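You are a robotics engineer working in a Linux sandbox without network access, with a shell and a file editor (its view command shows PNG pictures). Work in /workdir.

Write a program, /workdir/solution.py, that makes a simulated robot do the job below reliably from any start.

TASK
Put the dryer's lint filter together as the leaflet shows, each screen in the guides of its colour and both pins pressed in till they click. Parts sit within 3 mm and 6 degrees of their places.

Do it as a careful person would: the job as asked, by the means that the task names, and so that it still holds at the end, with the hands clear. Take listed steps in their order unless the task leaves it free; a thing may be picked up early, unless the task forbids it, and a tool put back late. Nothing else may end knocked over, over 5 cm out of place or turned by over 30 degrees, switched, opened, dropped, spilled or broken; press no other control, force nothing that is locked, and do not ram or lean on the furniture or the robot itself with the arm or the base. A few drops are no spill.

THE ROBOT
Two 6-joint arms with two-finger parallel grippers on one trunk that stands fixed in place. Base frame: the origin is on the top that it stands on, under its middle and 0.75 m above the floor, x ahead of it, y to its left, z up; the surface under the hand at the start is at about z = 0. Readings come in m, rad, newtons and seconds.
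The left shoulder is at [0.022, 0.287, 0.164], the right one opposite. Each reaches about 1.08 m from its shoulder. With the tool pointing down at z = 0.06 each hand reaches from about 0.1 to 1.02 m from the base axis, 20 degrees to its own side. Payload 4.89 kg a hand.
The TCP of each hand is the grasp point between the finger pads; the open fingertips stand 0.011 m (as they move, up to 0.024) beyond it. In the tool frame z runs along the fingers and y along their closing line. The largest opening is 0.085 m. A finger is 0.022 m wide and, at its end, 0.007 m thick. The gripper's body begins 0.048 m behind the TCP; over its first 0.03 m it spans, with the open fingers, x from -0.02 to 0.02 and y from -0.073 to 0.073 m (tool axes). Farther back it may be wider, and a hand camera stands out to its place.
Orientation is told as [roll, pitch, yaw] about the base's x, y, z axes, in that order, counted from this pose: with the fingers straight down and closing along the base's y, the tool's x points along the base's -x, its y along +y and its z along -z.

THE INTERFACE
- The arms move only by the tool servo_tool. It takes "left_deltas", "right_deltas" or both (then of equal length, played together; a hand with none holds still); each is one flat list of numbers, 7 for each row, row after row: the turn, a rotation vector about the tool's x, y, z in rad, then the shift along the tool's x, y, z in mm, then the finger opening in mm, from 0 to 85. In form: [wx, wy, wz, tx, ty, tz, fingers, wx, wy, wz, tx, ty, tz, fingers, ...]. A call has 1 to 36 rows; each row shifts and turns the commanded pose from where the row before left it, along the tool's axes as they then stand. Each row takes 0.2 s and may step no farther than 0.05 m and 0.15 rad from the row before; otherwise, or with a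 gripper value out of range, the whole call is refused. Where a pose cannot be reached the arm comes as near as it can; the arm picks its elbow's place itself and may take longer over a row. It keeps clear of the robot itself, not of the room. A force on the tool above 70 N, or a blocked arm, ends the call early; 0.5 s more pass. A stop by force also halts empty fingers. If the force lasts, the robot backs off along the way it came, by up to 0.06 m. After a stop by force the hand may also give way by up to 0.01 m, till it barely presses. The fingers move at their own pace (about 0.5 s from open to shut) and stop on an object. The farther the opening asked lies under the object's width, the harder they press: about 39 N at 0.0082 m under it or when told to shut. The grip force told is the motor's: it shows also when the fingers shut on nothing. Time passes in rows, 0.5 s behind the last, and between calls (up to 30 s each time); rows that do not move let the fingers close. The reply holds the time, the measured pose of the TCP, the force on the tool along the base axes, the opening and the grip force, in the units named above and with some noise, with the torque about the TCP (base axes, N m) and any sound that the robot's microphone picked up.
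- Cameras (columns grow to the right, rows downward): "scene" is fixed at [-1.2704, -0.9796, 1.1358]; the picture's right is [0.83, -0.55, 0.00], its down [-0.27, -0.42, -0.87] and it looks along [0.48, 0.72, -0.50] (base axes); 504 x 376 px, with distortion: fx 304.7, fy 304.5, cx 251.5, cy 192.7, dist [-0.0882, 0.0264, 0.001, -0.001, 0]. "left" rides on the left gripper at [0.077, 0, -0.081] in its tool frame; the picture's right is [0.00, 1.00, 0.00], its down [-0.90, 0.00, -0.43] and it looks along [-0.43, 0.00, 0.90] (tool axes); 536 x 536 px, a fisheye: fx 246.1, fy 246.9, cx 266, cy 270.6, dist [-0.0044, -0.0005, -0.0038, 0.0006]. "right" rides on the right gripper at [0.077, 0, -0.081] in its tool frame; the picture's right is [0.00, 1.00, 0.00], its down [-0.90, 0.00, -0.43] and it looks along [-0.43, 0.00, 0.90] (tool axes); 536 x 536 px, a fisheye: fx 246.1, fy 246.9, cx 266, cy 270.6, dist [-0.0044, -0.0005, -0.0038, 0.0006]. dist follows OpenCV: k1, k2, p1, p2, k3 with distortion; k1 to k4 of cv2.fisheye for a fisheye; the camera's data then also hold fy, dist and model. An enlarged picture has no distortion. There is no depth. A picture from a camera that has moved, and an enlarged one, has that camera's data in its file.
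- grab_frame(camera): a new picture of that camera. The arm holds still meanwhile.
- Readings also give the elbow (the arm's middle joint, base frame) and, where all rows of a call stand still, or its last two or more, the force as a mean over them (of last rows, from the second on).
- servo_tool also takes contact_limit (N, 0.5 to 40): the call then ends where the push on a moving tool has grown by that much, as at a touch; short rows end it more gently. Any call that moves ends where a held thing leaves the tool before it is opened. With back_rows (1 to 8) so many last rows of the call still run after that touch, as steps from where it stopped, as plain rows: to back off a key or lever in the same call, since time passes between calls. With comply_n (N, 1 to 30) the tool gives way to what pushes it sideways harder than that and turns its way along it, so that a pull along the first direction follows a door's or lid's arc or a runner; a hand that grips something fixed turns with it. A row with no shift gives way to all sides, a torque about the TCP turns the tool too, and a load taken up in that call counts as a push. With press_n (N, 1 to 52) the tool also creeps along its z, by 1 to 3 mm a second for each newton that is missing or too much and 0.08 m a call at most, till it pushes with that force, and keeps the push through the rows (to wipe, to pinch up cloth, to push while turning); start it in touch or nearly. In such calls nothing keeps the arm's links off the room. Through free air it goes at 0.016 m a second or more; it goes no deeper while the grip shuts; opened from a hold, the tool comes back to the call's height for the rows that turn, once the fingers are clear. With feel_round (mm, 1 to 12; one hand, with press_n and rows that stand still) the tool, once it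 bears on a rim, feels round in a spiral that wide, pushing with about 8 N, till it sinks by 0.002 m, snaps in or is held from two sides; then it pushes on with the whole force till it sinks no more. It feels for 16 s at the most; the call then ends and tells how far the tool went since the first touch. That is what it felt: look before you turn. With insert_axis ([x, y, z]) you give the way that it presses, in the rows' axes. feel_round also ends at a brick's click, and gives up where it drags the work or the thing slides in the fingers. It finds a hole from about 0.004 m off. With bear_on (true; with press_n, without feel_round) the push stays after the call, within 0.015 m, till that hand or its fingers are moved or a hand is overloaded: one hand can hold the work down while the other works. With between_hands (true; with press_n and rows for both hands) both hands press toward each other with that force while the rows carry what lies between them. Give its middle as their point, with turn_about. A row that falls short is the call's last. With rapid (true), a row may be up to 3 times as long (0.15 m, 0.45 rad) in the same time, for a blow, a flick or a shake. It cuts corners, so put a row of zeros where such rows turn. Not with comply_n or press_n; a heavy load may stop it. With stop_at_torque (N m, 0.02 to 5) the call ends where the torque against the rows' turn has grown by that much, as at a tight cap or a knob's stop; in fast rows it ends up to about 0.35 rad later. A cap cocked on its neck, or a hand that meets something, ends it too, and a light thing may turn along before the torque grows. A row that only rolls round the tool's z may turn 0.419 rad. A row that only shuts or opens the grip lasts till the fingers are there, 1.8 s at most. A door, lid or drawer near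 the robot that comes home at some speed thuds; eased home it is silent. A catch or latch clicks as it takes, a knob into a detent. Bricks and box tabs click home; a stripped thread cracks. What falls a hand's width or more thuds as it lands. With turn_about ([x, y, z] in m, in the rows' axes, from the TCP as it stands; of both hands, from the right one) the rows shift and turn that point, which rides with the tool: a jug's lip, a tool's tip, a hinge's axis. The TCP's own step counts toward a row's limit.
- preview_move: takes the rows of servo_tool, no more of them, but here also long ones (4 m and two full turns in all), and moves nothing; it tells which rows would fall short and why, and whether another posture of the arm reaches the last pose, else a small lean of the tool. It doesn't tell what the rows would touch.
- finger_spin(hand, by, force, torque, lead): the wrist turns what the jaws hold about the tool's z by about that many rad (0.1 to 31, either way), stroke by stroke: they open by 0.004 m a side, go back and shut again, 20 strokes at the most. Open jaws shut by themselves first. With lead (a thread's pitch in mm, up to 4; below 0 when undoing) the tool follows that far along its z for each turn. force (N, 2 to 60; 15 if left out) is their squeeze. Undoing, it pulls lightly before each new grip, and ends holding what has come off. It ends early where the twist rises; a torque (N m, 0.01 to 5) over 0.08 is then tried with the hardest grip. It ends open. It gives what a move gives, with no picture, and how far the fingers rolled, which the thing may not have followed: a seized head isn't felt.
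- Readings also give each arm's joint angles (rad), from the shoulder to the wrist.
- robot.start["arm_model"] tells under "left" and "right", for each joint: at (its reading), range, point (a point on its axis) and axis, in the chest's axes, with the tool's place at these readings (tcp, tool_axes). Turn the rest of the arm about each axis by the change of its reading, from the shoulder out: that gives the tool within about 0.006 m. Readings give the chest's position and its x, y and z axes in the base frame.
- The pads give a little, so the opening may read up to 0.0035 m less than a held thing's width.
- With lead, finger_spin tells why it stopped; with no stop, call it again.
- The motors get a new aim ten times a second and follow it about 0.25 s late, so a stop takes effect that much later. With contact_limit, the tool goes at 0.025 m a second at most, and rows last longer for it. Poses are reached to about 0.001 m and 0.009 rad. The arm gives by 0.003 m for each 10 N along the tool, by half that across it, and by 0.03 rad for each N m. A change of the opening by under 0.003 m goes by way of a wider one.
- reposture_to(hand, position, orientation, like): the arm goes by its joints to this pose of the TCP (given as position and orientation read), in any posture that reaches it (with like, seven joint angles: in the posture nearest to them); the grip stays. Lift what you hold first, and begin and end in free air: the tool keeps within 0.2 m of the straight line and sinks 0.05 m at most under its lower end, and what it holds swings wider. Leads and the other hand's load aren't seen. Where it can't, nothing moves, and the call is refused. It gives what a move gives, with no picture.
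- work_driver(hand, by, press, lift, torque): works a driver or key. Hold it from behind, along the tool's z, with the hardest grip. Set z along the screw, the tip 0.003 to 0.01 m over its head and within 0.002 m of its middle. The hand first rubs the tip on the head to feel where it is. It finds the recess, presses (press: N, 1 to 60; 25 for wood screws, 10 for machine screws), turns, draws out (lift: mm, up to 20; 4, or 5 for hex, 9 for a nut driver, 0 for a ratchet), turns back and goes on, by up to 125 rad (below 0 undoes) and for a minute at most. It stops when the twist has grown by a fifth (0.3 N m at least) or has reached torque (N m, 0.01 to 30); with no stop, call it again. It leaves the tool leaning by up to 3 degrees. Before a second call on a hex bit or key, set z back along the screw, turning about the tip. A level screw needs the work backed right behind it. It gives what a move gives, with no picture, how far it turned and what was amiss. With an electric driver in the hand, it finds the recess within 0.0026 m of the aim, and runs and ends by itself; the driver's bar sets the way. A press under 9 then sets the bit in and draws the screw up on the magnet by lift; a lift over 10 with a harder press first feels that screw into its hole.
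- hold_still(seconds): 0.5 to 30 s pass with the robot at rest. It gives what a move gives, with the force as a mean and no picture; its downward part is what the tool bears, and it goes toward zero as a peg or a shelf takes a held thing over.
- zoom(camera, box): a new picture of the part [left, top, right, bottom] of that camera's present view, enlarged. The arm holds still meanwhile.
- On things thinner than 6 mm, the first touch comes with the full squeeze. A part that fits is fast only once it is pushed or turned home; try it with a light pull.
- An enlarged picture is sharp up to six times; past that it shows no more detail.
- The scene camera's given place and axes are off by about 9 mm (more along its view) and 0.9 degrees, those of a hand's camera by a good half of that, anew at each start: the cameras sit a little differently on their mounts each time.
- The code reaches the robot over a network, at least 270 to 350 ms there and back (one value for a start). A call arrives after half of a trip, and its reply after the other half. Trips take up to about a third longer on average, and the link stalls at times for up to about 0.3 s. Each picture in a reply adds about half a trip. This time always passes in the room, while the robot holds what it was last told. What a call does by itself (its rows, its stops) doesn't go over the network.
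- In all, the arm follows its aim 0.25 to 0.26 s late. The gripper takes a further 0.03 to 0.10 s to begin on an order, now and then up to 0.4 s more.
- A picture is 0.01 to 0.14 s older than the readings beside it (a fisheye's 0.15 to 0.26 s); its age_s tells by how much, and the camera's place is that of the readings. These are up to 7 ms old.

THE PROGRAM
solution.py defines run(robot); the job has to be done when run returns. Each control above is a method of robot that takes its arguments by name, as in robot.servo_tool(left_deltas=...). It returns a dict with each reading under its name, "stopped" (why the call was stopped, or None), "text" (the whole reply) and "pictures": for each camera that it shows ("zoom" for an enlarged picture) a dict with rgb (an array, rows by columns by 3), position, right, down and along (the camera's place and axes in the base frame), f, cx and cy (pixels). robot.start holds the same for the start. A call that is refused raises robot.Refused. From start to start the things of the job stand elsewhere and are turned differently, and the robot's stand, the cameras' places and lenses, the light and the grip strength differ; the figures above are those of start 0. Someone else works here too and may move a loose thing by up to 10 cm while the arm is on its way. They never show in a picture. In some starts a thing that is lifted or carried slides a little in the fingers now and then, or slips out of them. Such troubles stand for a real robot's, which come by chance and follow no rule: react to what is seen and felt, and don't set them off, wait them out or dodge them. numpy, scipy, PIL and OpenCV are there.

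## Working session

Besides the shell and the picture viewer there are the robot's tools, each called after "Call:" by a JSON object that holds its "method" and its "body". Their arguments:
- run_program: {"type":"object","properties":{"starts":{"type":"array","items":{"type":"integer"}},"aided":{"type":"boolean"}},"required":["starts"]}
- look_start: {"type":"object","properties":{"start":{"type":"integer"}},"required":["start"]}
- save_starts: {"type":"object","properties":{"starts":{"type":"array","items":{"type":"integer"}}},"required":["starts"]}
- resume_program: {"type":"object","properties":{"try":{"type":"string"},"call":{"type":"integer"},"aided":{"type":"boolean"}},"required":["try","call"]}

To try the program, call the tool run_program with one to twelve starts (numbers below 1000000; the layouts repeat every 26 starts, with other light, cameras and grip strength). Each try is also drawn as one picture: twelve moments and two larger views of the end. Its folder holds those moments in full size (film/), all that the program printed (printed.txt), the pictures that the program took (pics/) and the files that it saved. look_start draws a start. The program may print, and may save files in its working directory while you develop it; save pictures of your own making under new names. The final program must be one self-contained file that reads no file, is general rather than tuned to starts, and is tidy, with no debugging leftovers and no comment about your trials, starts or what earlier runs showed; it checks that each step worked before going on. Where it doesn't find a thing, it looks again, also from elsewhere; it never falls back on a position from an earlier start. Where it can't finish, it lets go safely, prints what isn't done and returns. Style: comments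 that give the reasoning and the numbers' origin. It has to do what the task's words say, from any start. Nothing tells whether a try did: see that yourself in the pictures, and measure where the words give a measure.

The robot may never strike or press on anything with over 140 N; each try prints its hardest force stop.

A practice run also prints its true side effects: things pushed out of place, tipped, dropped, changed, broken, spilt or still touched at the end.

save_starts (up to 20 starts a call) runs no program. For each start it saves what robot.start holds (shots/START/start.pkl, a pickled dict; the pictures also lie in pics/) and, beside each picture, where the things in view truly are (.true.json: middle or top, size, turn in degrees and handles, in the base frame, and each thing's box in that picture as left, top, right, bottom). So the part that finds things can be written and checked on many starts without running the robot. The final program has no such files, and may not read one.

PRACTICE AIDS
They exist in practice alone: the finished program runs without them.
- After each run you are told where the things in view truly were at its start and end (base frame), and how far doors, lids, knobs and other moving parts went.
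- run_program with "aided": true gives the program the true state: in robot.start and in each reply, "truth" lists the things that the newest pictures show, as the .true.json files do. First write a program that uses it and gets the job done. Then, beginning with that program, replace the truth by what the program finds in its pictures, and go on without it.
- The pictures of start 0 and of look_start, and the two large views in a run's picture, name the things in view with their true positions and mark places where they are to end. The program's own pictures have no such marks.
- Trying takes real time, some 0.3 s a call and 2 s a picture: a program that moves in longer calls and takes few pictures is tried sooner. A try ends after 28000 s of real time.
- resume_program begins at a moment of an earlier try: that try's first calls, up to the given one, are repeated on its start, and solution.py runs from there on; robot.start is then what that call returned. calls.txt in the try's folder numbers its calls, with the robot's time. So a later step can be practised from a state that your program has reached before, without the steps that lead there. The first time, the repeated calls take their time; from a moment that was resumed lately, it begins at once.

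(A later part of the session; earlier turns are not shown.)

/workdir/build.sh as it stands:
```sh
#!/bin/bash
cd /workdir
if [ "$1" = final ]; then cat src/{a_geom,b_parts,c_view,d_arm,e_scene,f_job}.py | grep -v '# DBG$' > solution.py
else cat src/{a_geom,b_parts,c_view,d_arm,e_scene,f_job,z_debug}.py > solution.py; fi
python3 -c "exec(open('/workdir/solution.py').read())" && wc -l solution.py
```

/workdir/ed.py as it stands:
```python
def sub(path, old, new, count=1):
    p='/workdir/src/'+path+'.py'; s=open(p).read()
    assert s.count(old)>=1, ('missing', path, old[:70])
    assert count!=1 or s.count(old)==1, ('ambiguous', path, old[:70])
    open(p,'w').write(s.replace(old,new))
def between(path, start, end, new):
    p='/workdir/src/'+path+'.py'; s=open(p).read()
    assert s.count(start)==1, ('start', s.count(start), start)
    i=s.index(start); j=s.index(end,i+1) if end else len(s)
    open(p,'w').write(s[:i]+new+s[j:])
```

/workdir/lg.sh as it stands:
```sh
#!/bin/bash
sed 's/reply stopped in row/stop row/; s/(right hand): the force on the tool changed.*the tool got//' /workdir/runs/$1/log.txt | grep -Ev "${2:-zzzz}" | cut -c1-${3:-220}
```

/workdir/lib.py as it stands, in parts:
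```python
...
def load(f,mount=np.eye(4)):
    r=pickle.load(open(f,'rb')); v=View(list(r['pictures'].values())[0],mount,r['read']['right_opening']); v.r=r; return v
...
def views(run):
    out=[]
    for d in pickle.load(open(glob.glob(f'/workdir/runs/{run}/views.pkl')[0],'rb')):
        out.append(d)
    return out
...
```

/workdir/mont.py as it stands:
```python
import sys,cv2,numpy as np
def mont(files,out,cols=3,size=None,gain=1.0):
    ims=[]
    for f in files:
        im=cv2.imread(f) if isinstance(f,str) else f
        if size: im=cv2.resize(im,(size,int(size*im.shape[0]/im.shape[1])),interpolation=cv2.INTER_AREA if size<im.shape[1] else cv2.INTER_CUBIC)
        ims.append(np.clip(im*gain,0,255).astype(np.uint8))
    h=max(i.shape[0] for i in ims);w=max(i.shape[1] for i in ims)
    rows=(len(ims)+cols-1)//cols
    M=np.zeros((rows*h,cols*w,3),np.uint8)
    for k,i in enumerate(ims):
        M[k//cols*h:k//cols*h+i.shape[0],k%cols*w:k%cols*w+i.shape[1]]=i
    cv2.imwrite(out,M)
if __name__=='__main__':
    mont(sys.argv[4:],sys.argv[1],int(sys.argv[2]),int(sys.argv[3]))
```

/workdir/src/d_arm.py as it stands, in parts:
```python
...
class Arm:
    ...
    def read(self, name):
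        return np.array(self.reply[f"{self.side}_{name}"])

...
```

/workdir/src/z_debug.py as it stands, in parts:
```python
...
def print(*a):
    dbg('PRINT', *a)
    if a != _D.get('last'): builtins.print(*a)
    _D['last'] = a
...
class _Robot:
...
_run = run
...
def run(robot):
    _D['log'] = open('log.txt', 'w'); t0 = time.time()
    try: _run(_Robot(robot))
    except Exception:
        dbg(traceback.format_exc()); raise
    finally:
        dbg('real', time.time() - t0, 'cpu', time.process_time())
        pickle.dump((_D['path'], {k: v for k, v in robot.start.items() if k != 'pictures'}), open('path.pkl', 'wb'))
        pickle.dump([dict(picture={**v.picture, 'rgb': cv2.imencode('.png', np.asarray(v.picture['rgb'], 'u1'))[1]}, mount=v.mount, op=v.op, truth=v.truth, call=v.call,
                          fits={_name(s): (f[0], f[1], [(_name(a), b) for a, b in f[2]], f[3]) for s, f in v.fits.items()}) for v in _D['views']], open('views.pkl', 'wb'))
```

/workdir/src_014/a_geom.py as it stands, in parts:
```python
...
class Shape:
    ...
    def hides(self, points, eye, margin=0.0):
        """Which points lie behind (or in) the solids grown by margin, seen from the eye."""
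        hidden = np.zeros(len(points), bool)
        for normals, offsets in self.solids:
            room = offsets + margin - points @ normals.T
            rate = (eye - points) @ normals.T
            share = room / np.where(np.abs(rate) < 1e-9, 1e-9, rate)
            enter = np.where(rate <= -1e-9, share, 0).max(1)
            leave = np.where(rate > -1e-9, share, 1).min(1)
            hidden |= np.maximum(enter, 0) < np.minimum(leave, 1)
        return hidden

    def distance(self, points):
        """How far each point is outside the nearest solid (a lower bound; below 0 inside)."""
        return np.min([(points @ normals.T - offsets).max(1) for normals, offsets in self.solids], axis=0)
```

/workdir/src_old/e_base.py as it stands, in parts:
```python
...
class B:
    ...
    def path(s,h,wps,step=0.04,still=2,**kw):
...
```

```bash
cd /workdir; cat > /tmp/e.py <<'E'
from ed import *
sub('a_geom','''            room = offsets + margin - points @ normals.T
            rate = (eye - points) @ normals.T
''','''            room = offsets[:, None] + margin - normals @ points.T
            rate = normals @ (eye - points).T
''')
sub('a_geom','share, 0).max(1)','share, 0).max(0)')
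sub('a_geom','share, 1).min(1)','share, 1).min(0)')
sub('a_geom','np.min([(points @ normals.T - offsets).max(1) for','np.min([(normals @ points.T - offsets[:, None]).max(0) for')
sub('z_debug',"    try: _run(_Robot(robot))","    import cProfile; prof = cProfile.Profile(time.process_time) if 0 else None\n    try: _run(_Robot(robot))")
E
python3 -c "import sys; sys.path.insert(0,'.'); exec(open('/tmp/e.py').read())"; python3 sim.py 0; ./build.sh
```

```text
0 fo0.7 fo1.2/15 or1.8/15 gr3.8 pu1.0 se3.1d16 co0.1 pi2.9/15d4 pi0.9 2.5s | trunk 24 hand foam  [0.17 0.04 0.07] | trolley 26 hand green [0.36 0.31 0.11]
1720 solution.py
```

Call:
{"method": "run_program", "body": {"starts": [50,64,31,34,43,47,36]}}

```text
start 50: the program ran to its end; ended at 822 s after 702 calls; force stops 0; side effects: none; picture: runs/018_start50/film.png
truly, at the start (base frame, m): filter housing middle [0.278, -0.376, 0.026], turned -49.0 degrees; orange mesh screen middle [0.365, -0.202, 0.039], turned -90.0 degrees; green mesh screen middle [0.365, -0.092, 0.039], turned -90.0 degrees; purple mesh screen middle [0.365, -0.147, 0.039], turned -90.0 degrees; filter foam block middle [0.09, -0.077, 0.03], turned -49.0 degrees; filter foam block middle [0.026, -0.256, 0.03], turned -166.0 degrees; seal frame middle [0.261, -0.654, 0.023], turned -90.0 degrees; filter cover middle [0.391, -0.654, 0.032], turned -90.0 degrees; locking pin middle [0.449, -0.061, 0.02], turned 67.0 degrees; small spray bottle trigger middle [0.57, 0.419, 0.18], turned to -0.0 degrees (shut 0.0, open 20.0); iron plug middle [0.738, 0.49, 0.18], turned -90.0 degrees; small spray bottle middle [0.58, 0.39, 0.112], turned -70.0 degrees; lint filter leaflet middle [0.56, -0.382, 0.133], turned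 -90.0 degrees; iron cord middle [0.696, 0.539, 0.036]; toy panda middle [0.69, -0.115, 0.05], turned -90.0 degrees; pen pot middle [0.67, 0.31, 0.049], turned -90.0 degrees
truly, at the end (base frame, m): filter housing middle [0.278, -0.376, 0.026], turned -49.0 degrees; seal frame middle [0.278, -0.377, 0.043], turned 131.0 degrees; filter cover middle [0.279, -0.376, 0.07], turned -49.0 degrees; locking pin middle [0.194, -0.129, 0.012], turned 72.0 degrees; locking pin middle [0.449, -0.061, 0.02], turned 67.0 degrees; lint filter parts board middle [0.31, -0.147, 0.017], turned -90.0 degrees; trolley castor middle [0.297, 0.031, 0.028], turned to -10.2 degrees (shut 0.0, open 360.0); trolley wheel middle [0.292, 0.032, 0.015], turned to 31.9 degrees (shut 0.0, open 360.0); cream trolley middle [0.477, 0.124, 0.382], turned -89.0 degrees; trolley castor middle [0.295, 0.216, 0.028], turned to -20.9 degrees (shut 0.0, open 360.0); trolley wheel middle [0.291, 0.217, 0.015], turned to 38.3 degrees (shut 0.0, open 360.0)
truly, parts that move: small spray bottle trigger turns from 0 (shut) to 20 (open) degrees: -0 at the start, -0 to -0 on the way, -0 at the end; trolley wheel turns from 0 (shut) to 360 (open) degrees: 37.1 at the start, 31.9 to 37.1 on the way, 31.9 at the end; trolley castor turns from 0 (shut) to 360 (open) degrees: -10.2 at the start, -20.9 to -10.2 on the way, -10.2 at the end; top white drawer unit drawer slides from 0 (shut) to 475 (open) mm: 0 at the start, 0 to 0 on the way, 0 at the end; right white cupboard door turns from 0 (shut) to 108 (open) degrees: 0 at the start, 0 to 0 on the way, 0 at the end; trolley castor turns from 0 (shut) to 360 (open) degrees: -10.2 at the start, -10.2 to -10.2 on the way, -10.2 at the end; trolley wheel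 turns from 0 (shut) to 360 (open) degrees: 31.9 at the start, 31.9 to 31.9 on the way, 31.9 at the end; trolley castor turns from 0 (shut) to 360 (open) degrees: -20.9 at the start, -20.9 to -20.9 on the way, -20.9 at the end
no way to take the foam block; looking again
the hand can't get there; looking again
the hand didn't arrive (None); looking again
no way to take the pin; looking again
not fitted: pin, pin

start 64: the program ran to its end; ended at 681 s after 480 calls; force stops 0; side effects: none; picture: runs/018_start64/film.png
truly, at the start (base frame, m): filter housing middle [0.31, -0.029, 0.026], turned -172.0 degrees; orange mesh screen middle [0.368, 0.155, 0.039], turned -87.0 degrees; green mesh screen middle [0.362, 0.265, 0.039], turned -87.0 degrees; purple mesh screen middle [0.365, 0.21, 0.039], turned -87.0 degrees; filter foam block middle [0.264, 0.298, 0.037], turned 42.0 degrees; filter foam block middle [0.088, 0.158, 0.03], turned -49.0 degrees; seal frame middle [0.252, -0.326, 0.023], turned -87.0 degrees; filter cover middle [0.382, -0.32, 0.032], turned -87.0 degrees; locking pin middle [0.14, -0.097, 0.02], turned 175.0 degrees; locking pin middle [0.143, -0.017, 0.02], turned 155.0 degrees; lint filter leaflet middle [0.56, -0.032, 0.133], turned -90.0 degrees; cream trolley middle [0.488, 0.475, 0.382], turned -90.0 degrees; lint filter fittings board middle [0.316, -0.323, 0.01], turned -87.0 degrees; lint filter parts board middle [0.31, 0.207, 0.017], turned -87.0 degrees; dark brown hand towel middle [0.488, -0.601, 0.013], its own corners [[0.571, -0.734, 0.003], [0.286, -0.634, 0.004], [0.335, -0.684, 0.004], [0.549, -0.759, 0.009]], 27% lying open
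truly, at the end (base frame, m): filter housing middle [0.31, -0.03, 0.026], turned -172.0 degrees; orange mesh screen middle [0.369, -0.021, 0.038], turned 7.0 degrees; green mesh screen middle [0.31, -0.029, 0.038], turned -172.0 degrees; purple mesh screen middle [0.25, -0.038, 0.038], turned 7.0 degrees; filter foam block middle [0.279, -0.033, 0.037], turned 8.0 degrees; filter foam block middle [0.34, -0.026, 0.037], turned -172.0 degrees; seal frame middle [0.309, -0.029, 0.043], turned 8.0 degrees; filter cover middle [0.31, -0.03, 0.07], turned -172.0 degrees; locking pin middle [0.205, -0.044, 0.048], turned 94.0 degrees; locking pin middle [0.415, -0.016, 0.048], turned 60.0 degrees; lint filter parts board middle [0.31, 0.207, 0.017], turned -87.0 degrees; lint filter leaflet middle [0.56, -0.032, 0.133], turned -90.0 degrees; lint filter fittings board middle [0.316, -0.323, 0.01], turned -87.0 degrees; top white drawer unit drawer middle [0.169, -0.22, -0.111], slid to 0.0 (shut 0.0, open 0.475)
truly, parts that move: top white drawer unit drawer slides from 0 (shut) to 475 (open) mm: 0 at the start, 0 to 0 on the way, 0 at the end; trolley castor turns from 0 (shut) to 360 (open) degrees: 0 at the start, 0 to 0 on the way, 0 at the end; trolley wheel turns from 0 (shut) to 360 (open) degrees: 0 at the start, 0 to 0 on the way, 0 at the end; right white cupboard door turns from 0 (shut) to 108 (open) degrees: 0 at the start, 0 to 0 on the way, 0 at the end; second white drawer unit drawer slides from 0 (shut) to 475 (open) mm: 0 at the start, 0 to 0 on the way, 0 at the end; trolley castor turns from 0 (shut) to 360 (open) degrees: 0 at the start, 0 to 0 on the way, 0 at the end; trolley wheel turns from 0 (shut) to 360 (open) degrees: 0 at the start, 0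 to 0 on the way, 0 at the end; trolley castor turns from 0 (shut) to 360 (open) degrees: 0 at the start, 0 to 0 on the way, 0 at the end
the filter is together

start 31: the program ran to its end; ended at 686 s after 517 calls; force stops 0; side effects: none; picture: runs/018_start31/film.png
truly, at the start (base frame, m): filter housing middle [0.22, 0.013, 0.026], turned 49.0 degrees; orange mesh screen middle [0.378, 0.199, 0.039], turned -91.0 degrees; green mesh screen middle [0.38, 0.309, 0.039], turned -91.0 degrees; purple mesh screen middle [0.379, 0.254, 0.039], turned -91.0 degrees; filter foam block middle [0.265, 0.321, 0.038], turned -91.0 degrees; filter foam block middle [0.025, 0.188, 0.03], turned -2.0 degrees; seal frame middle [0.251, -0.273, 0.023], turned -89.0 degrees; filter cover middle [0.381, -0.272, 0.032], turned -89.0 degrees; locking pin middle [0.362, 0.344, 0.02], turned -159.0 degrees; locking pin middle [0.223, 0.273, 0.03], turned -39.0 degrees; lint filter leaflet middle [0.563, 0.011, 0.133], turned -88.0 degrees; cream trolley middle [0.488, 0.525, 0.382], turned -90.0 degrees; lint filter parts board middle [0.324, 0.255, 0.017], turned -91.0 degrees; trolley castor middle [0.307, 0.433, 0.028], turned to 0.0 degrees (shut 0.0, open 360.0); trolley wheel middle [0.302, 0.433, 0.015], turned to 0.0 degrees (shut 0.0, open 360.0); toy panda middle [0.69, 0.285, 0.05], turned -90.0 degrees
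truly, at the end (base frame, m): filter housing middle [0.219, 0.013, 0.026], turned 50.0 degrees; orange mesh screen middle [0.18, -0.033, 0.038], turned -131.0 degrees; green mesh screen middle [0.218, 0.013, 0.038], turned -130.0 degrees; purple mesh screen middle [0.258, 0.058, 0.038], turned 50.0 degrees; filter foam block middle [0.238, 0.037, 0.037], turned 50.0 degrees; filter foam block middle [0.201, -0.01, 0.037], turned 50.0 degrees; seal frame middle [0.218, 0.013, 0.043], turned 50.0 degrees; filter cover middle [0.219, 0.013, 0.07], turned -130.0 degrees; locking pin middle [0.287, 0.094, 0.048], turned 165.0 degrees; locking pin middle [0.15, -0.068, 0.048], turned -122.0 degrees; lint filter parts board middle [0.325, 0.255, 0.017], turned -91.0 degrees; lint filter leaflet middle [0.563, 0.011, 0.133], turned -88.0 degrees; trolley castor middle [0.307, 0.433, 0.028], turned to 0.0 degrees (shut 0.0, open 360.0); trolley wheel middle [0.302, 0.433, 0.015], turned to 0.0 degrees (shut 0.0, open 360.0); lint filter fittings board middle [0.315, -0.273, 0.01], turned -89.0 degrees; top white drawer unit drawer middle [0.169, -0.17, -0.111], slid to 0.0 (shut 0.0, open 0.475)
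truly, parts that move: trolley castor turns from 0 (shut) to 360 (open) degrees: 0 at the start, 0 to 0 on the way, 0 at the end; trolley wheel turns from 0 (shut) to 360 (open) degrees: 0 at the start, 0 to 0 on the way, 0 at the end; top white drawer unit drawer slides from 0 (shut) to 475 (open) mm: 0 at the start, 0 to 0 on the way, 0 at the end; second white drawer unit drawer slides from 0 (shut) to 475 (open) mm: 0 at the start, 0 to 0 on the way, 0 at the end; right white cupboard door turns from 0 (shut) to 108 (open) degrees: 0 at the start, 0 to 0 on the way, 0 at the end; trolley castor turns from 0 (shut) to 360 (open) degrees: 0 at the start, 0 to 0 on the way, 0 at the end; trolley wheel turns from 0 (shut) to 360 (open) degrees: 0 at the start, 0 to 0 on the way, 0 at the end; trolley castor turns from 0 (shut) to 360 (open) degrees: 0 at the start, 0 to 0 on the way, 0 at the end
the filter is together

start 34: the program ran to its end; ended at 657 s after 449 calls; force stops 0; side effects: none; picture: runs/018_start34/film.png
truly, at the start (base frame, m): filter housing middle [0.183, 0.017, 0.026], turned 115.0 degrees; orange mesh screen middle [0.361, 0.216, 0.039], turned -94.0 degrees; green mesh screen middle [0.368, 0.326, 0.039], turned -94.0 degrees; purple mesh screen middle [0.364, 0.271, 0.039], turned -94.0 degrees; filter foam block middle [0.388, 0.132, 0.03], turned 111.0 degrees; filter foam block middle [0.206, 0.226, 0.038], turned -83.0 degrees; seal frame middle [0.258, -0.271, 0.023], turned -89.0 degrees; filter cover middle [0.388, -0.269, 0.032], turned -89.0 degrees; locking pin middle [0.401, -0.006, 0.02], turned -95.0 degrees; locking pin middle [0.14, 0.283, 0.02], turned 14.0 degrees; lint filter parts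 board middle [0.309, 0.275, 0.017], turned -94.0 degrees; lint filter leaflet middle [0.56, 0.018, 0.133], turned -90.0 degrees; trolley castor middle [0.307, 0.433, 0.028], turned to 0.0 degrees (shut 0.0, open 360.0); trolley wheel middle [0.302, 0.433, 0.015], turned to 0.0 degrees (shut 0.0, open 360.0); cream trolley middle [0.488, 0.525, 0.382], turned -90.0 degrees; lint filter fittings board middle [0.322, -0.27, 0.01], turned -89.0 degrees
truly, at the end (base frame, m): filter housing middle [0.184, 0.014, 0.026], turned 115.0 degrees; orange mesh screen middle [0.209, -0.04, 0.038], turned 115.0 degrees; green mesh screen middle [0.184, 0.014, 0.038], turned -65.0 degrees; purple mesh screen middle [0.158, 0.068, 0.038], turned -65.0 degrees; filter foam block middle [0.171, 0.042, 0.037], turned -65.0 degrees; filter foam block middle [0.196, -0.012, 0.037], turned -65.0 degrees; seal frame middle [0.184, 0.013, 0.043], turned 115.0 degrees; filter cover middle [0.184, 0.014, 0.07], turned 115.0 degrees; locking pin middle [0.229, -0.082, 0.048], turned 160.0 degrees; locking pin middle [0.139, 0.11, 0.048], turned 18.0 degrees; lint filter parts board middle [0.309, 0.275, 0.017], turned -94.0 degrees; top white drawer unit drawer middle [0.169, -0.17, -0.111], slid to 0.0 (shut 0.0, open 0.475); trolley castor middle [0.307, 0.433, 0.028], turned to 0.0 degrees (shut 0.0, open 360.0); trolley wheel middle [0.302, 0.433, 0.015], turned to 0.0 degrees (shut 0.0, open 360.0); lint filter leaflet middle [0.56, 0.018, 0.133], turned -90.0 degrees
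truly, parts that move: trolley castor turns from 0 (shut) to 360 (open) degrees: 0 at the start, 0 to 0 on the way, 0 at the end; trolley wheel turns from 0 (shut) to 360 (open) degrees: 0 at the start, 0 to 0 on the way, 0 at the end; top white drawer unit drawer slides from 0 (shut) to 475 (open) mm: 0 at the start, 0 to 0 on the way, 0 at the end; second white drawer unit drawer slides from 0 (shut) to 475 (open) mm: 0 at the start, 0 to 0 on the way, 0 at the end; trolley castor turns from 0 (shut) to 360 (open) degrees: 0 at the start, 0 to 0 on the way, 0 at the end; trolley wheel turns from 0 (shut) to 360 (open) degrees: 0 at the start, 0 to 0 on the way, 0 at the end; trolley castor turns from 0 (shut) to 360 (open) degrees: 0 at the start, 0 to 0 on the way, 0 at the end; trolley wheel turns from 0 (shut) to 360 (open) degrees: 0 at the start, 0 to 0 on the way, 0 at the end
the filter is together

start 43: the program ran to its end; ended at 666 s after 457 calls; force stops 0; side effects: none; picture: runs/018_start43/film.png
truly, at the start (base frame, m): filter housing middle [0.289, 0.033, 0.026], turned -91.0 degrees; orange mesh screen middle [0.365, 0.198, 0.039], turned -90.0 degrees; green mesh screen middle [0.365, 0.308, 0.039], turned -90.0 degrees; purple mesh screen middle [0.365, 0.253, 0.039], turned -90.0 degrees; filter foam block middle [0.468, 0.303, 0.03], turned 35.0 degrees; filter foam block middle [0.145, 0.191, 0.012], turned 154.0 degrees; seal frame middle [0.248, -0.254, 0.023], turned -92.0 degrees; filter cover middle [0.378, -0.258, 0.032], turned -92.0 degrees; locking pin middle [0.298, 0.259, 0.028], turned 71.0 degrees; locking pin middle [0.152, 0.042, 0.02], turned -48.0 degrees; lint filter leaflet middle [0.561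, 0.016, 0.133], turned -88.0 degrees; lint filter parts board middle [0.31, 0.253, 0.017], turned -90.0 degrees; cream trolley middle [0.488, 0.525, 0.382], turned -90.0 degrees; trolley castor middle [0.307, 0.433, 0.028], turned to 0.0 degrees (shut 0.0, open 360.0); trolley wheel middle [0.302, 0.433, 0.015], turned to 0.0 degrees (shut 0.0, open 360.0); lint filter fittings board middle [0.312, -0.256, 0.01], turned -92.0 degrees
truly, at the end (base frame, m): filter housing middle [0.29, 0.034, 0.026], turned -91.0 degrees; orange mesh screen middle [0.292, 0.094, 0.038], turned 90.0 degrees; green mesh screen middle [0.29, 0.035, 0.038], turned -90.0 degrees; purple mesh screen middle [0.29, -0.025, 0.038], turned 89.0 degrees; filter foam block middle [0.289, 0.004, 0.037], turned 89.0 degrees; filter foam block middle [0.29, 0.063, 0.037], turned 89.0 degrees; seal frame middle [0.29, 0.035, 0.043], turned 89.0 degrees; filter cover middle [0.29, 0.035, 0.07], turned 89.0 degrees; locking pin middle [0.289, -0.072, 0.048], turned -107.0 degrees; locking pin middle [0.291, 0.14, 0.048], turned 149.0 degrees; lint filter fittings board middle [0.312, -0.256, 0.01], turned -92.0 degrees; lint filter leaflet middle [0.561, 0.016, 0.133], turned -88.0 degrees; lint filter parts board middle [0.31, 0.253, 0.017], turned -90.0 degrees; top white drawer unit drawer middle [0.169, -0.17, -0.111], slid to 0.0 (shut 0.0, open 0.475)
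truly, parts that move: trolley castor turns from 0 (shut) to 360 (open) degrees: 0 at the start, 0 to 0 on the way, 0 at the end; trolley wheel turns from 0 (shut) to 360 (open) degrees: 0 at the start, 0 to 0 on the way, 0 at the end; top white drawer unit drawer slides from 0 (shut) to 475 (open) mm: 0 at the start, 0 to 0 on the way, 0 at the end; right white cupboard door turns from 0 (shut) to 108 (open) degrees: 0 at the start, 0 to 0 on the way, 0 at the end; second white drawer unit drawer slides from 0 (shut) to 475 (open) mm: 0 at the start, 0 to 0 on the way, 0 at the end; trolley castor turns from 0 (shut) to 360 (open) degrees: 0 at the start, 0 to 0 on the way, 0 at the end; trolley wheel turns from 0 (shut) to 360 (open) degrees: 0 at the start, 0 to 0 on the way, 0 at the end; trolley castor turns from 0 (shut) to 360 (open) degrees: 0 at the start, 0 to 0 on the way, 0 at the end
the filter is together

start 47: the program ran to its end; ended at 743 s after 556 calls; force stops 0; side effects: none; picture: runs/018_start47/film.png
truly, at the start (base frame, m): filter housing middle [0.32, 0.026, 0.026], turned -149.0 degrees; orange mesh screen middle [0.37, 0.19, 0.039], turned -93.0 degrees; green mesh screen middle [0.376, 0.3, 0.039], turned -93.0 degrees; purple mesh screen middle [0.373, 0.245, 0.039], turned -93.0 degrees; filter foam block middle [0.119, 0.16, 0.03], turned -58.0 degrees; filter foam block middle [0.169, 0.329, 0.012], turned 1.0 degrees; seal frame middle [0.253, -0.269, 0.023], turned -89.0 degrees; filter cover middle [0.383, -0.267, 0.032], turned -89.0 degrees; locking pin middle [0.149, 0.014, 0.02], turned -9.0 degrees; locking pin middle [0.135, 0.233, 0.02], turned -158.0 degrees; lint filter leaflet middle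 [0.56, 0.018, 0.133], turned -90.0 degrees; lint filter parts board middle [0.318, 0.248, 0.017], turned -93.0 degrees; cream trolley middle [0.488, 0.525, 0.382], turned -90.0 degrees; trolley castor middle [0.307, 0.433, 0.028], turned to 0.0 degrees (shut 0.0, open 360.0); trolley wheel middle [0.302, 0.433, 0.015], turned to 0.0 degrees (shut 0.0, open 360.0); lint filter fittings board middle [0.317, -0.268, 0.01], turned -89.0 degrees
truly, at the end (base frame, m): filter housing middle [0.32, 0.026, 0.026], turned -149.0 degrees; orange mesh screen middle [0.372, 0.056, 0.038], turned -150.0 degrees; green mesh screen middle [0.321, 0.026, 0.038], turned -149.0 degrees; purple mesh screen middle [0.269, -0.005, 0.038], turned -149.0 degrees; filter foam block middle [0.347, 0.041, 0.037], turned -149.0 degrees; filter foam block middle [0.294, 0.01, 0.037], turned 31.0 degrees; seal frame middle [0.32, 0.025, 0.043], turned 31.0 degrees; filter cover middle [0.32, 0.026, 0.07], turned -149.0 degrees; locking pin middle [0.411, 0.08, 0.048], turned -97.0 degrees; locking pin middle [0.229, -0.028, 0.048], turned 116.0 degrees; lint filter leaflet middle [0.56, 0.018, 0.133], turned -90.0 degrees; lint filter fittings board middle [0.317, -0.268, 0.01], turned -89.0 degrees; lint filter parts board middle [0.318, 0.247, 0.017], turned -93.0 degrees; top white drawer unit drawer middle [0.169, -0.17, -0.111], slid to 0.0 (shut 0.0, open 0.475)
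truly, parts that move: trolley castor turns from 0 (shut) to 360 (open) degrees: 0 at the start, 0 to 0 on the way, 0 at the end; trolley wheel turns from 0 (shut) to 360 (open) degrees: 0 at the start, 0 to 0 on the way, 0 at the end; top white drawer unit drawer slides from 0 (shut) to 475 (open) mm: 0 at the start, 0 to 0 on the way, 0 at the end; second white drawer unit drawer slides from 0 (shut) to 475 (open) mm: 0 at the start, 0 to 0 on the way, 0 at the end; trolley castor turns from 0 (shut) to 360 (open) degrees: 0 at the start, 0 to 0 on the way, 0 at the end; trolley wheel turns from 0 (shut) to 360 (open) degrees: 0 at the start, 0 to 0 on the way, 0 at the end; trolley castor turns from 0 (shut) to 360 (open) degrees: 0 at the start, 0 to 0 on the way, 0 at the end; trolley wheel turns from 0 (shut) to 360 (open) degrees: 0 at the start, 0 to 0 on the way, 0 at the end
the filter is together

start 36: the program ran to its end; ended at 668 s after 474 calls; force stops 0; side effects: none; picture: runs/018_start36/film.png
truly, at the start (base frame, m): filter housing middle [0.264, 0.001, 0.026], turned 38.0 degrees; orange mesh screen middle [0.38, 0.179, 0.039], turned -88.0 degrees; green mesh screen middle [0.376, 0.289, 0.039], turned -88.0 degrees; purple mesh screen middle [0.378, 0.234, 0.039], turned -88.0 degrees; filter foam block middle [0.12, 0.155, 0.03], turned 82.0 degrees; filter foam block middle [0.149, 0.228, 0.03], turned 125.0 degrees; seal frame middle [0.261, -0.254, 0.023], turned -90.0 degrees; filter cover middle [0.391, -0.254, 0.032], turned -90.0 degrees; locking pin middle [0.436, 0.031, 0.02], turned 102.0 degrees; locking pin middle [0.467, 0.258, 0.02], turned 51.0 degrees; lint filter parts board middle [0.323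, 0.232, 0.017], turned -88.0 degrees; lint filter leaflet middle [0.56, 0.018, 0.133], turned -90.0 degrees; trolley castor middle [0.307, 0.433, 0.028], turned to 0.0 degrees (shut 0.0, open 360.0); trolley wheel middle [0.302, 0.433, 0.015], turned to 0.0 degrees (shut 0.0, open 360.0); cream trolley middle [0.488, 0.525, 0.382], turned -90.0 degrees; lint filter fittings board middle [0.325, -0.254, 0.01], turned -90.0 degrees
truly, at the end (base frame, m): filter housing middle [0.262, 0.0, 0.026], turned 37.0 degrees; orange mesh screen middle [0.214, -0.036, 0.038], turned -143.0 degrees; green mesh screen middle [0.262, 0.001, 0.038], turned 37.0 degrees; purple mesh screen middle [0.31, 0.036, 0.038], turned -143.0 degrees; filter foam block middle [0.239, -0.017, 0.037], turned 37.0 degrees; filter foam block middle [0.287, 0.019, 0.037], turned -143.0 degrees; seal frame middle [0.263, 0.001, 0.043], turned -143.0 degrees; filter cover middle [0.263, 0.001, 0.07], turned 37.0 degrees; locking pin middle [0.178, -0.063, 0.048], turned -160.0 degrees; locking pin middle [0.347, 0.064, 0.048], turned -1.0 degrees; lint filter leaflet middle [0.56, 0.018, 0.133], turned -90.0 degrees; lint filter parts board middle [0.323, 0.232, 0.017], turned -88.0 degrees; lint filter fittings board middle [0.325, -0.254, 0.01], turned -90.0 degrees; trolley castor middle [0.307, 0.433, 0.028], turned to 0.0 degrees (shut 0.0, open 360.0); top white drawer unit drawer middle [0.169, -0.17, -0.111], slid to 0.0 (shut 0.0, open 0.475); trolley wheel middle [0.302, 0.433, 0.015], turned to 0.0 degrees (shut 0.0, open 360.0)
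truly, parts that move: trolley castor turns from 0 (shut) to 360 (open) degrees: 0 at the start, 0 to 0 on the way, 0 at the end; trolley wheel turns from 0 (shut) to 360 (open) degrees: 0 at the start, 0 to 0 on the way, 0 at the end; top white drawer unit drawer slides from 0 (shut) to 475 (open) mm: 0 at the start, 0 to 0 on the way, 0 at the end; second white drawer unit drawer slides from 0 (shut) to 475 (open) mm: 0 at the start, 0 to 0 on the way, 0 at the end; trolley castor turns from 0 (shut) to 360 (open) degrees: 0 at the start, 0 to 0 on the way, 0 at the end; trolley wheel turns from 0 (shut) to 360 (open) degrees: 0 at the start, 0 to 0 on the way, 0 at the end; trolley castor turns from 0 (shut) to 360 (open) degrees: 0 at the start, 0 to 0 on the way, 0 at the end; trolley wheel turns from 0 (shut) to 360 (open) degrees: 0 at the start, 0 to 0 on the way, 0 at the end
the filter is together
```

```bash
cd /workdir; ./lg.sh 018_start50 'follow|hold|lowered|preview|survey (or|gr|pu|se|co)|gripped|stop row' 200 | head -64; grep preview runs/018_start50/log.txt | sed 's/.*(row [0-9]*: //; s/;.*//' | sort | uniq -c;  python3 audit.py $(ls -d runs/018_*/path.pkl | xargs -n1 dirname); tail -qn1 runs/018_*/log.txt
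```

```text
 19.7 v2 c10 find_housing <276.8 -377.5 0.8|0.5 -0.0 130.6> 0.954
 31.9 v6 c18 mount <-0.4 1.2 0.2|-0.1 0.2 0.3> ((<277.9 -376.3 0.0|0.0 0.0 -49.6> 0.946) (<278.1 -375.9 -0.0|0.0 -0.0 -49.5> 0.931))
 47.9 v9 c27 leaflet <467.1 -385.9 -0.0|0.0 30.0 0.6> 0.47
 47.9 v9 c27 survey foam block ((<89.5 -76.6 27.0|-178.5 -1.0 -50.1> 0.995))
 47.9 v9 c27 survey foam block ((<102.3 -85.0 44.7|96.3 22.7 -51.3> 0.507))
 47.9 v9 c27 survey pin ((<448.6 -61.9 19.1|-1.6 -1.4 94.8> 0.994) (<192.2 -131.2 13.4|-174.0 -81.3 145.9> 0.721))
 47.9 v9 c27 survey pin ((<192.2 -131.2 13.4|-174.0 -81.3 145.9> 0.721))
 47.9 v9 c27 plan inf None
 47.9 v9 c27 plan inf None
 47.9 v9 c27 PRINT no way to take the foam block; looking again
 85.5 v12 c37 survey foam block ((<79.4 -65.5 11.9|-179.2 84.4 -48.0> 0.61))
 85.5 v12 c37 survey foam block ()
 85.5 v12 c37 survey pin ((<448.7 -62.0 19.5|2.5 0.2 -39.6> 0.987) (<186.8 -130.8 17.8|174.1 -38.9 128.6> 0.832))
 85.5 v12 c37 survey pin ((<186.8 -130.8 17.8|174.1 -38.9 128.6> 0.832))
128.7 v15 c46 survey foam block ((<24.1 -256.7 30.0|-180.0 3.2 13.0> 0.984) (<88.9 -76.3 28.4|-179.9 1.9 -48.5> 0.897))
128.7 v15 c69 plan 3.03 (0.024 <22.8 -244.5 56.0|176.3 -29.9 -75.2>)
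146.2 v15 c72   reply right hand out of reach, approached as far as the arm can: row 27 (row 27: the arm would meet the robot's body; short by 0.006 m and 0.0 rad) <109.7 -294.9 133.7|176.8 -29.5 -75.
146.2 v16 c79 PRINT the hand can't get there; looking again
149.7 v16 c109 plan 3.6 (0.024 <22.8 -244.5 56.0|-176.3 29.9 104.8>)
170.3 v17 c117   reply right hand out of reach, approached as far as the arm can: row 1 (row 1: the arm would meet the robot's body; short by 0.028 m and 0.0 rad) <98.6 -289.8 135.8|-176.2 30.0 104.8>
170.3 v17 c117 PRINT the hand didn't arrive (None); looking again
171.3 v17 c139 plan 3.13 (0.024 <22.8 -244.5 56.0|-176.3 29.9 104.8>)
183.9 v19 c148 inspect foam block <26.2 -256.4 30.7|-0.2 -0.7 -166.9> 0.992 1
183.9 v19 c153 plan 0.899 (0.024 <24.7 -250.3 59.2|-180.0 15.0 103.1>)
230.5 v25 c181 seated foam block [0.34 -0.22 -0.24 -10 -1.08 7.71] 1 (1 1 0.842 0.542 0.54 0.548 0.517 0.525)
230.5 v25 c186 plan 11.2 (0.078 <88.5 -75.9 21.2|-179.9 19.4 -48.8>)
248.0 v27 c194 inspect foam block <89.5 -76.6 30.2|0.0 1.3 -48.8> 0.99 0.988
248.0 v27 c204 plan 4.82 (0.078 <89.5 -76.6 53.7|-180.0 0.0 -48.8>)
257.7 v29 c210 inspect foam block <89.7 -76.7 30.2|-180.0 -1.0 131.4> 0.991 1
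257.7 v29 c220 plan 4.75 (0.078 <89.7 -76.7 53.7|180.0 0.0 -48.6>)
309.3 v35 c248 seated foam block [1.08 0.33 -0.97 11 -8.67 3.86] 1 (0.979 1 0.8 0.424 0.516 0.525 0.492 0.5)
309.3 v35 c269 plan 1.84 (0.004 <370.8 -202.9 76.6|-180.0 -15.0 179.1>)
323.9 v37 c275 inspect orange screen <365.0 -202.0 39.3|0.3 0.3 89.8> 0.772 0.813
323.9 v37 c296 plan 1.73 (0.004 <371.4 -202.0 77.1|-180.0 -15.0 179.8>)
371.8 v43 c324 seated orange screen [0.76 -0.51 -1.30 -14 3.42 4.91] 0.8 (0.8 0.803 0.764 0.704 0.517 0.5 0.269 0.393)
371.8 v43 c335 plan 1.26 (0.004 <365.8 -92.3 76.2|-180.0 0.0 179.2>)
383.2 v45 c341 inspect green screen <365.4 -91.9 38.7|0.1 -0.2 89.9> 0.737 0.808
383.2 v45 c350 plan 1.16 (0.004 <365.4 -91.9 77.3|180.0 -0.0 179.9>)
430.9 v51 c378 seated green screen [-0.23 0.48 -0.72 8.65 1.08 1.07] 0.581 (0.581 0.579 0.4 0.453 0.293 0.391 0.337 0.553)
430.9 v51 c389 plan 1.18 (0.004 <364.6 -148.3 78.4|-180.0 0.0 179.1>)
445.2 v53 c395 inspect purple screen <365.2 -147.0 39.3|-0.0 -0.4 90.2> 0.745 0.856
445.2 v53 c402 plan 0.815 (0.004 <365.2 -147.0 77.9|180.0 0.0 -179.8>)
489.3 v59 c430 seated purple screen [-0.80 0.10 -0.93 8.11 5.91 -6.55] 0.83 (0.83 0.837 0.64 0.571 0.472 0.407 0.722 0.612)
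489.3 v59 c435 plan 2.52 (0.007 <259.9 -565.7 42.6|180.0 -0.0 179.8>)
499.6 v61 c444 inspect seal frame <261.0 -654.3 23.1|0.3 -0.0 89.9> 0.884 0.9
499.6 v61 c448 plan 2.42 (0.007 <261.1 -565.3 43.8|180.0 -0.0 179.9>)
543.6 v67 c476 seated seal frame [0.19 0.92 -0.28 -5.77 5.35 -0.89] 0.907 (0.907 0.877 0.401 0.342 0.325 0.183 0.628 0.622 0.663)
543.6 v67 c483 plan 1.99 (0.014 <389.8 -649.2 64.0|180.0 15.0 89.9>)
554.4 v69 c489 inspect cover <390.8 -654.4 7.9|0.2 -0.1 89.9> 0.942 0.955
554.4 v69 c496 plan 1.86 (0.014 <390.8 -648.1 65.7|-180.0 15.0 89.9>)
600.2 v73 c526 seated cover [-0.55 0.26 0.17 11 -15 -0.39] 0.896 (0.896 0.667 0.892 0.899 0.817 0.861)
600.2 v73 c526 plan inf None
600.2 v73 c537 plan 0.85 (0.021 <186.8 -130.8 57.4|-180.0 0.0 -135.0>)
611.2 v75 c543 inspect pin <193.2 -128.8 12.1|4.3 87.9 164.3> 0.79 0.873
611.2 v75 c546 plan 8.03 (0.021 <179.7 -123.9 29.9|-180.0 25.0 160.0>)
620.2 v77 c552 inspect pin <193.9 -129.1 12.0|93.9 0.8 -113.4> 0.894 0.823
620.2 v77 c552 plan inf None
620.2 v77 c552 PRINT no way to take the pin; looking again
636.2 v80 c562 survey pin ((<448.8 -61.9 18.8|-1.7 -1.2 107.0> 0.983) (<192.1 -130.8 12.3|-174.7 -83.7 147.5> 0.648))
636.2 v80 c562 survey pin ((<192.1 -130.8 12.3|-174.7 -83.7 147.5> 0.648))
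636.2 v80 c562 plan inf None
636.2 v80 c569 plan 0.839 (0.021 <192.1 -130.8 57.4|180.0 0.0 180.0>)
649.0 v82 c575 inspect pin <193.1 -129.5 14.1|-177.9 -85.3 154.3> 0.964 0.984
649.0 v82 c579 plan 7.39 (0.021 <176.9 -127.5 30.1|162.9 28.7 149.2>)
    104 the arm would meet the robot's body
018_start31 leaflet 46 load t364 [0.38 0.25 0.09] | trolley 13 hand t184 [0.27 0.32 0.08] | trunk 23 hand t609 [ 0.16 -0.05  0.15]
018_start34 leaflet 35 load t470 [ 0.39 -0.27  0.08] | trolley 7 hand t281 [0.37 0.33 0.09] | trunk -3 wrist t657 [0.15 0.09 0.17]
018_start36 leaflet 8 hand t621 [0.47 0.26 0.05] | trolley 37 wrist t164 [0.17 0.22 0.12] | trunk 42 hand t592 [ 0.19 -0.06  0.14]
018_start43 leaflet 15 wrist t154 [0.47 0.3  0.06] | trolley 25 hand t278 [0.36 0.31 0.09] | trunk 26 hand t557 [0.15 0.04 0.1 ]
018_start47 leaflet 28 load t548 [ 0.38 -0.08  0.15] | trolley 3 wrist t194 [0.18 0.33 0.03] | trunk 8 wrist t200 [0.24 0.02 0.14]
018_start50 leaflet 32 load t570 [ 0.39 -0.65  0.08] | trolley 26 hand t407 [ 0.36 -0.09  0.12] | trunk 10 wrist t267 [ 0.09 -0.08  0.1 ]
018_start64 leaflet 41 load t504 [ 0.38 -0.32  0.08] | trolley 15 hand t156 [0.28 0.29 0.12] | trunk 19 hand t577 [ 0.14 -0.02  0.1 ]
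686.2 v85 c517 real 691 cpu 64.1
657.0 v79 c449 real 653 cpu 60.6
667.9 v83 c474 real 670 cpu 61.3
665.9 v79 c457 real 665 cpu 64.5
743.1 v84 c556 real 723 cpu 64.2
821.5 v112 c702 real 810 cpu 122
680.8 v79 c480 real 671 cpu 64.8
```

View /workdir/runs/018_start50/film.png

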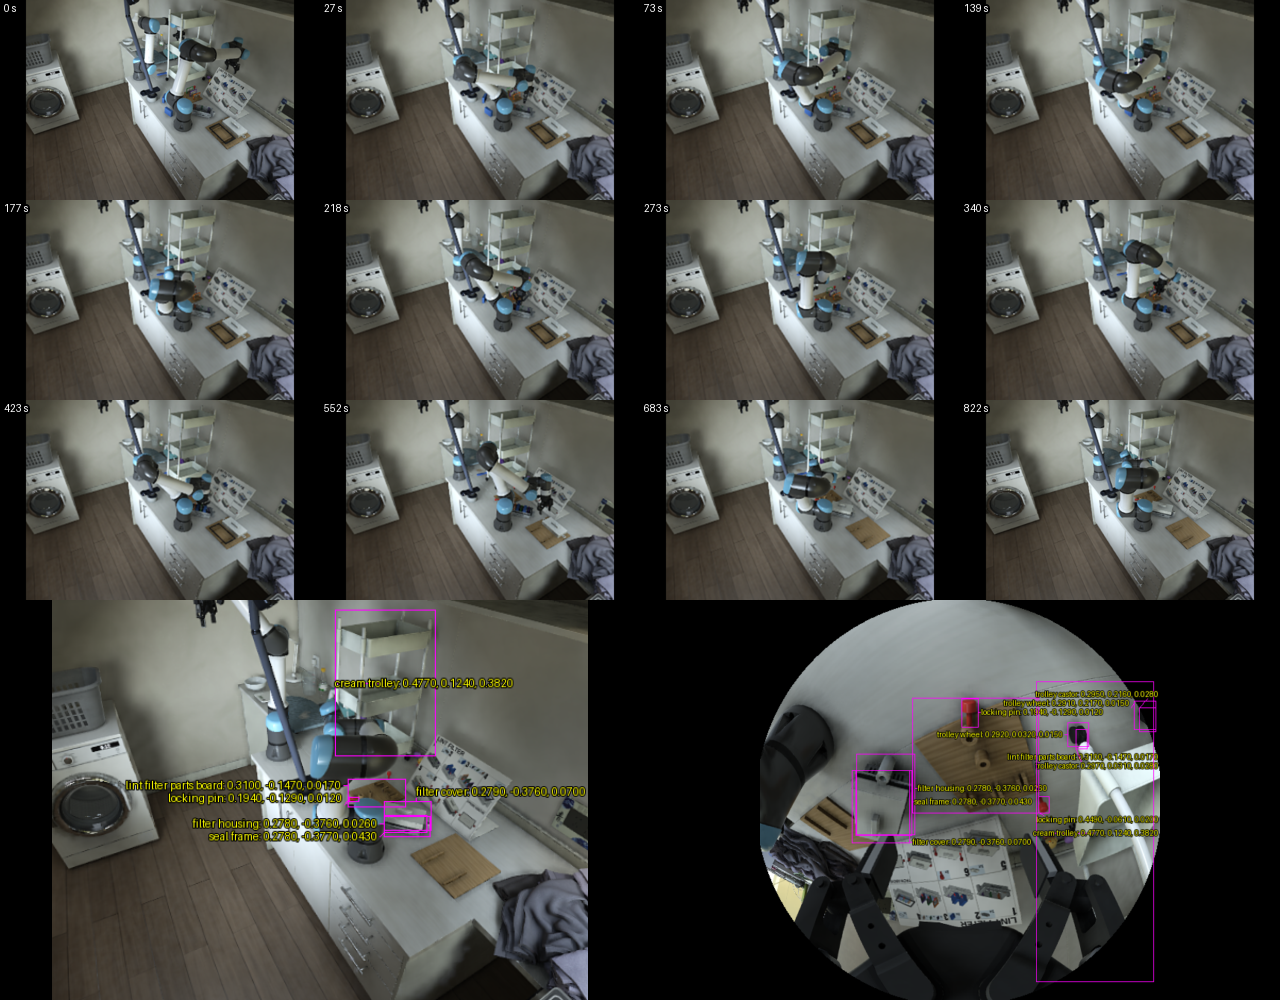

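```bash
cd /workdir; python3 - <<'E'
from lib import *
import json
for r in ('012_start24','008_start24'):
    try:
        for i,d in enumerate(views(r)):
            t=[(x['name'],x['centre']) for x in d['truth'] or [] if 'cream' in x['name']]
            if t: print(r,i,t); break
    except Exception as e: print(r,e)
for f in glob.glob('shots/*/pics/*.true.json'):
    if int(f.split('/')[1])%26==24:
        j=json.load(open(f)); j=j if isinstance(j,list) else j.get('things',j)
        print(f,[(x['name'],x['centre']) for x in j if 'troll' in x['name']])
for f in sorted(glob.glob('runs/006_start24/*.pkl'))[:12]:
    r=pickle.load(open(f,'rb'))
    if isinstance(r,dict): print(f,[(x['name'],x['centre']) for x in r.get('truth') or [] if 'cream' in x['name']])
p,s=pickle.load(open('runs/018_start50/path.pkl','rb')); print({k:s[k] for k in s if 'elbow' in k or 'joint' in k})
cv2.imwrite('v/a.png',np.hstack([cv2.imread(f) for f in sorted(glob.glob('runs/018_start50/film/*'))[:2]]))
E
```

```text
012_start24 0 [('cream trolley', [0.477, 0.124, 0.382])]
008_start24 list index out of range
shots/1012/pics/000_scene.true.json []
shots/1012/pics/000_right.true.json []
shots/1012/pics/000_left.true.json []
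shots/24/pics/000_scene.true.json []
shots/24/pics/000_right.true.json []
shots/24/pics/000_left.true.json []
shots/50/pics/000_scene.true.json []
shots/50/pics/000_right.true.json []
shots/50/pics/000_left.true.json []
runs/006_start24/fingers.pkl [('cream trolley', [0.477, 0.124, 0.382])]
runs/006_start24/fingers2.pkl []
runs/006_start24/fish0.pkl [('cream trolley', [0.477, 0.124, 0.382])]
runs/006_start24/fish1.pkl [('cream trolley', [0.477, 0.124, 0.382])]
runs/006_start24/fish2.pkl [('cream trolley', [0.477, 0.124, 0.382])]
runs/006_start24/h0.pkl [('cream trolley', [0.477, 0.124, 0.382])]
runs/006_start24/h1.pkl [('cream trolley', [0.477, 0.124, 0.382])]
runs/006_start24/h3.pkl []
runs/006_start24/scene.pkl []
runs/006_start24/tile0.pkl [('cream trolley', [0.477, 0.124, 0.382])]
runs/006_start24/tile1.pkl [('cream trolley', [0.477, 0.124, 0.382])]
runs/006_start24/tile2.pkl [('cream trolley', [0.477, 0.124, 0.382])]
{'left_joint angles': [-0.358, 0.14, 0.0, 1.613, 1.752, 1.571, -0.358], 'left_elbow': [0.1183, 0.4331, 0.5872], 'right_joint angles': [0.007, 0.255, 0.0, 1.473, 1.728, 1.571, 0.007], 'right_elbow': [0.169, -0.415, 0.5755]}
```

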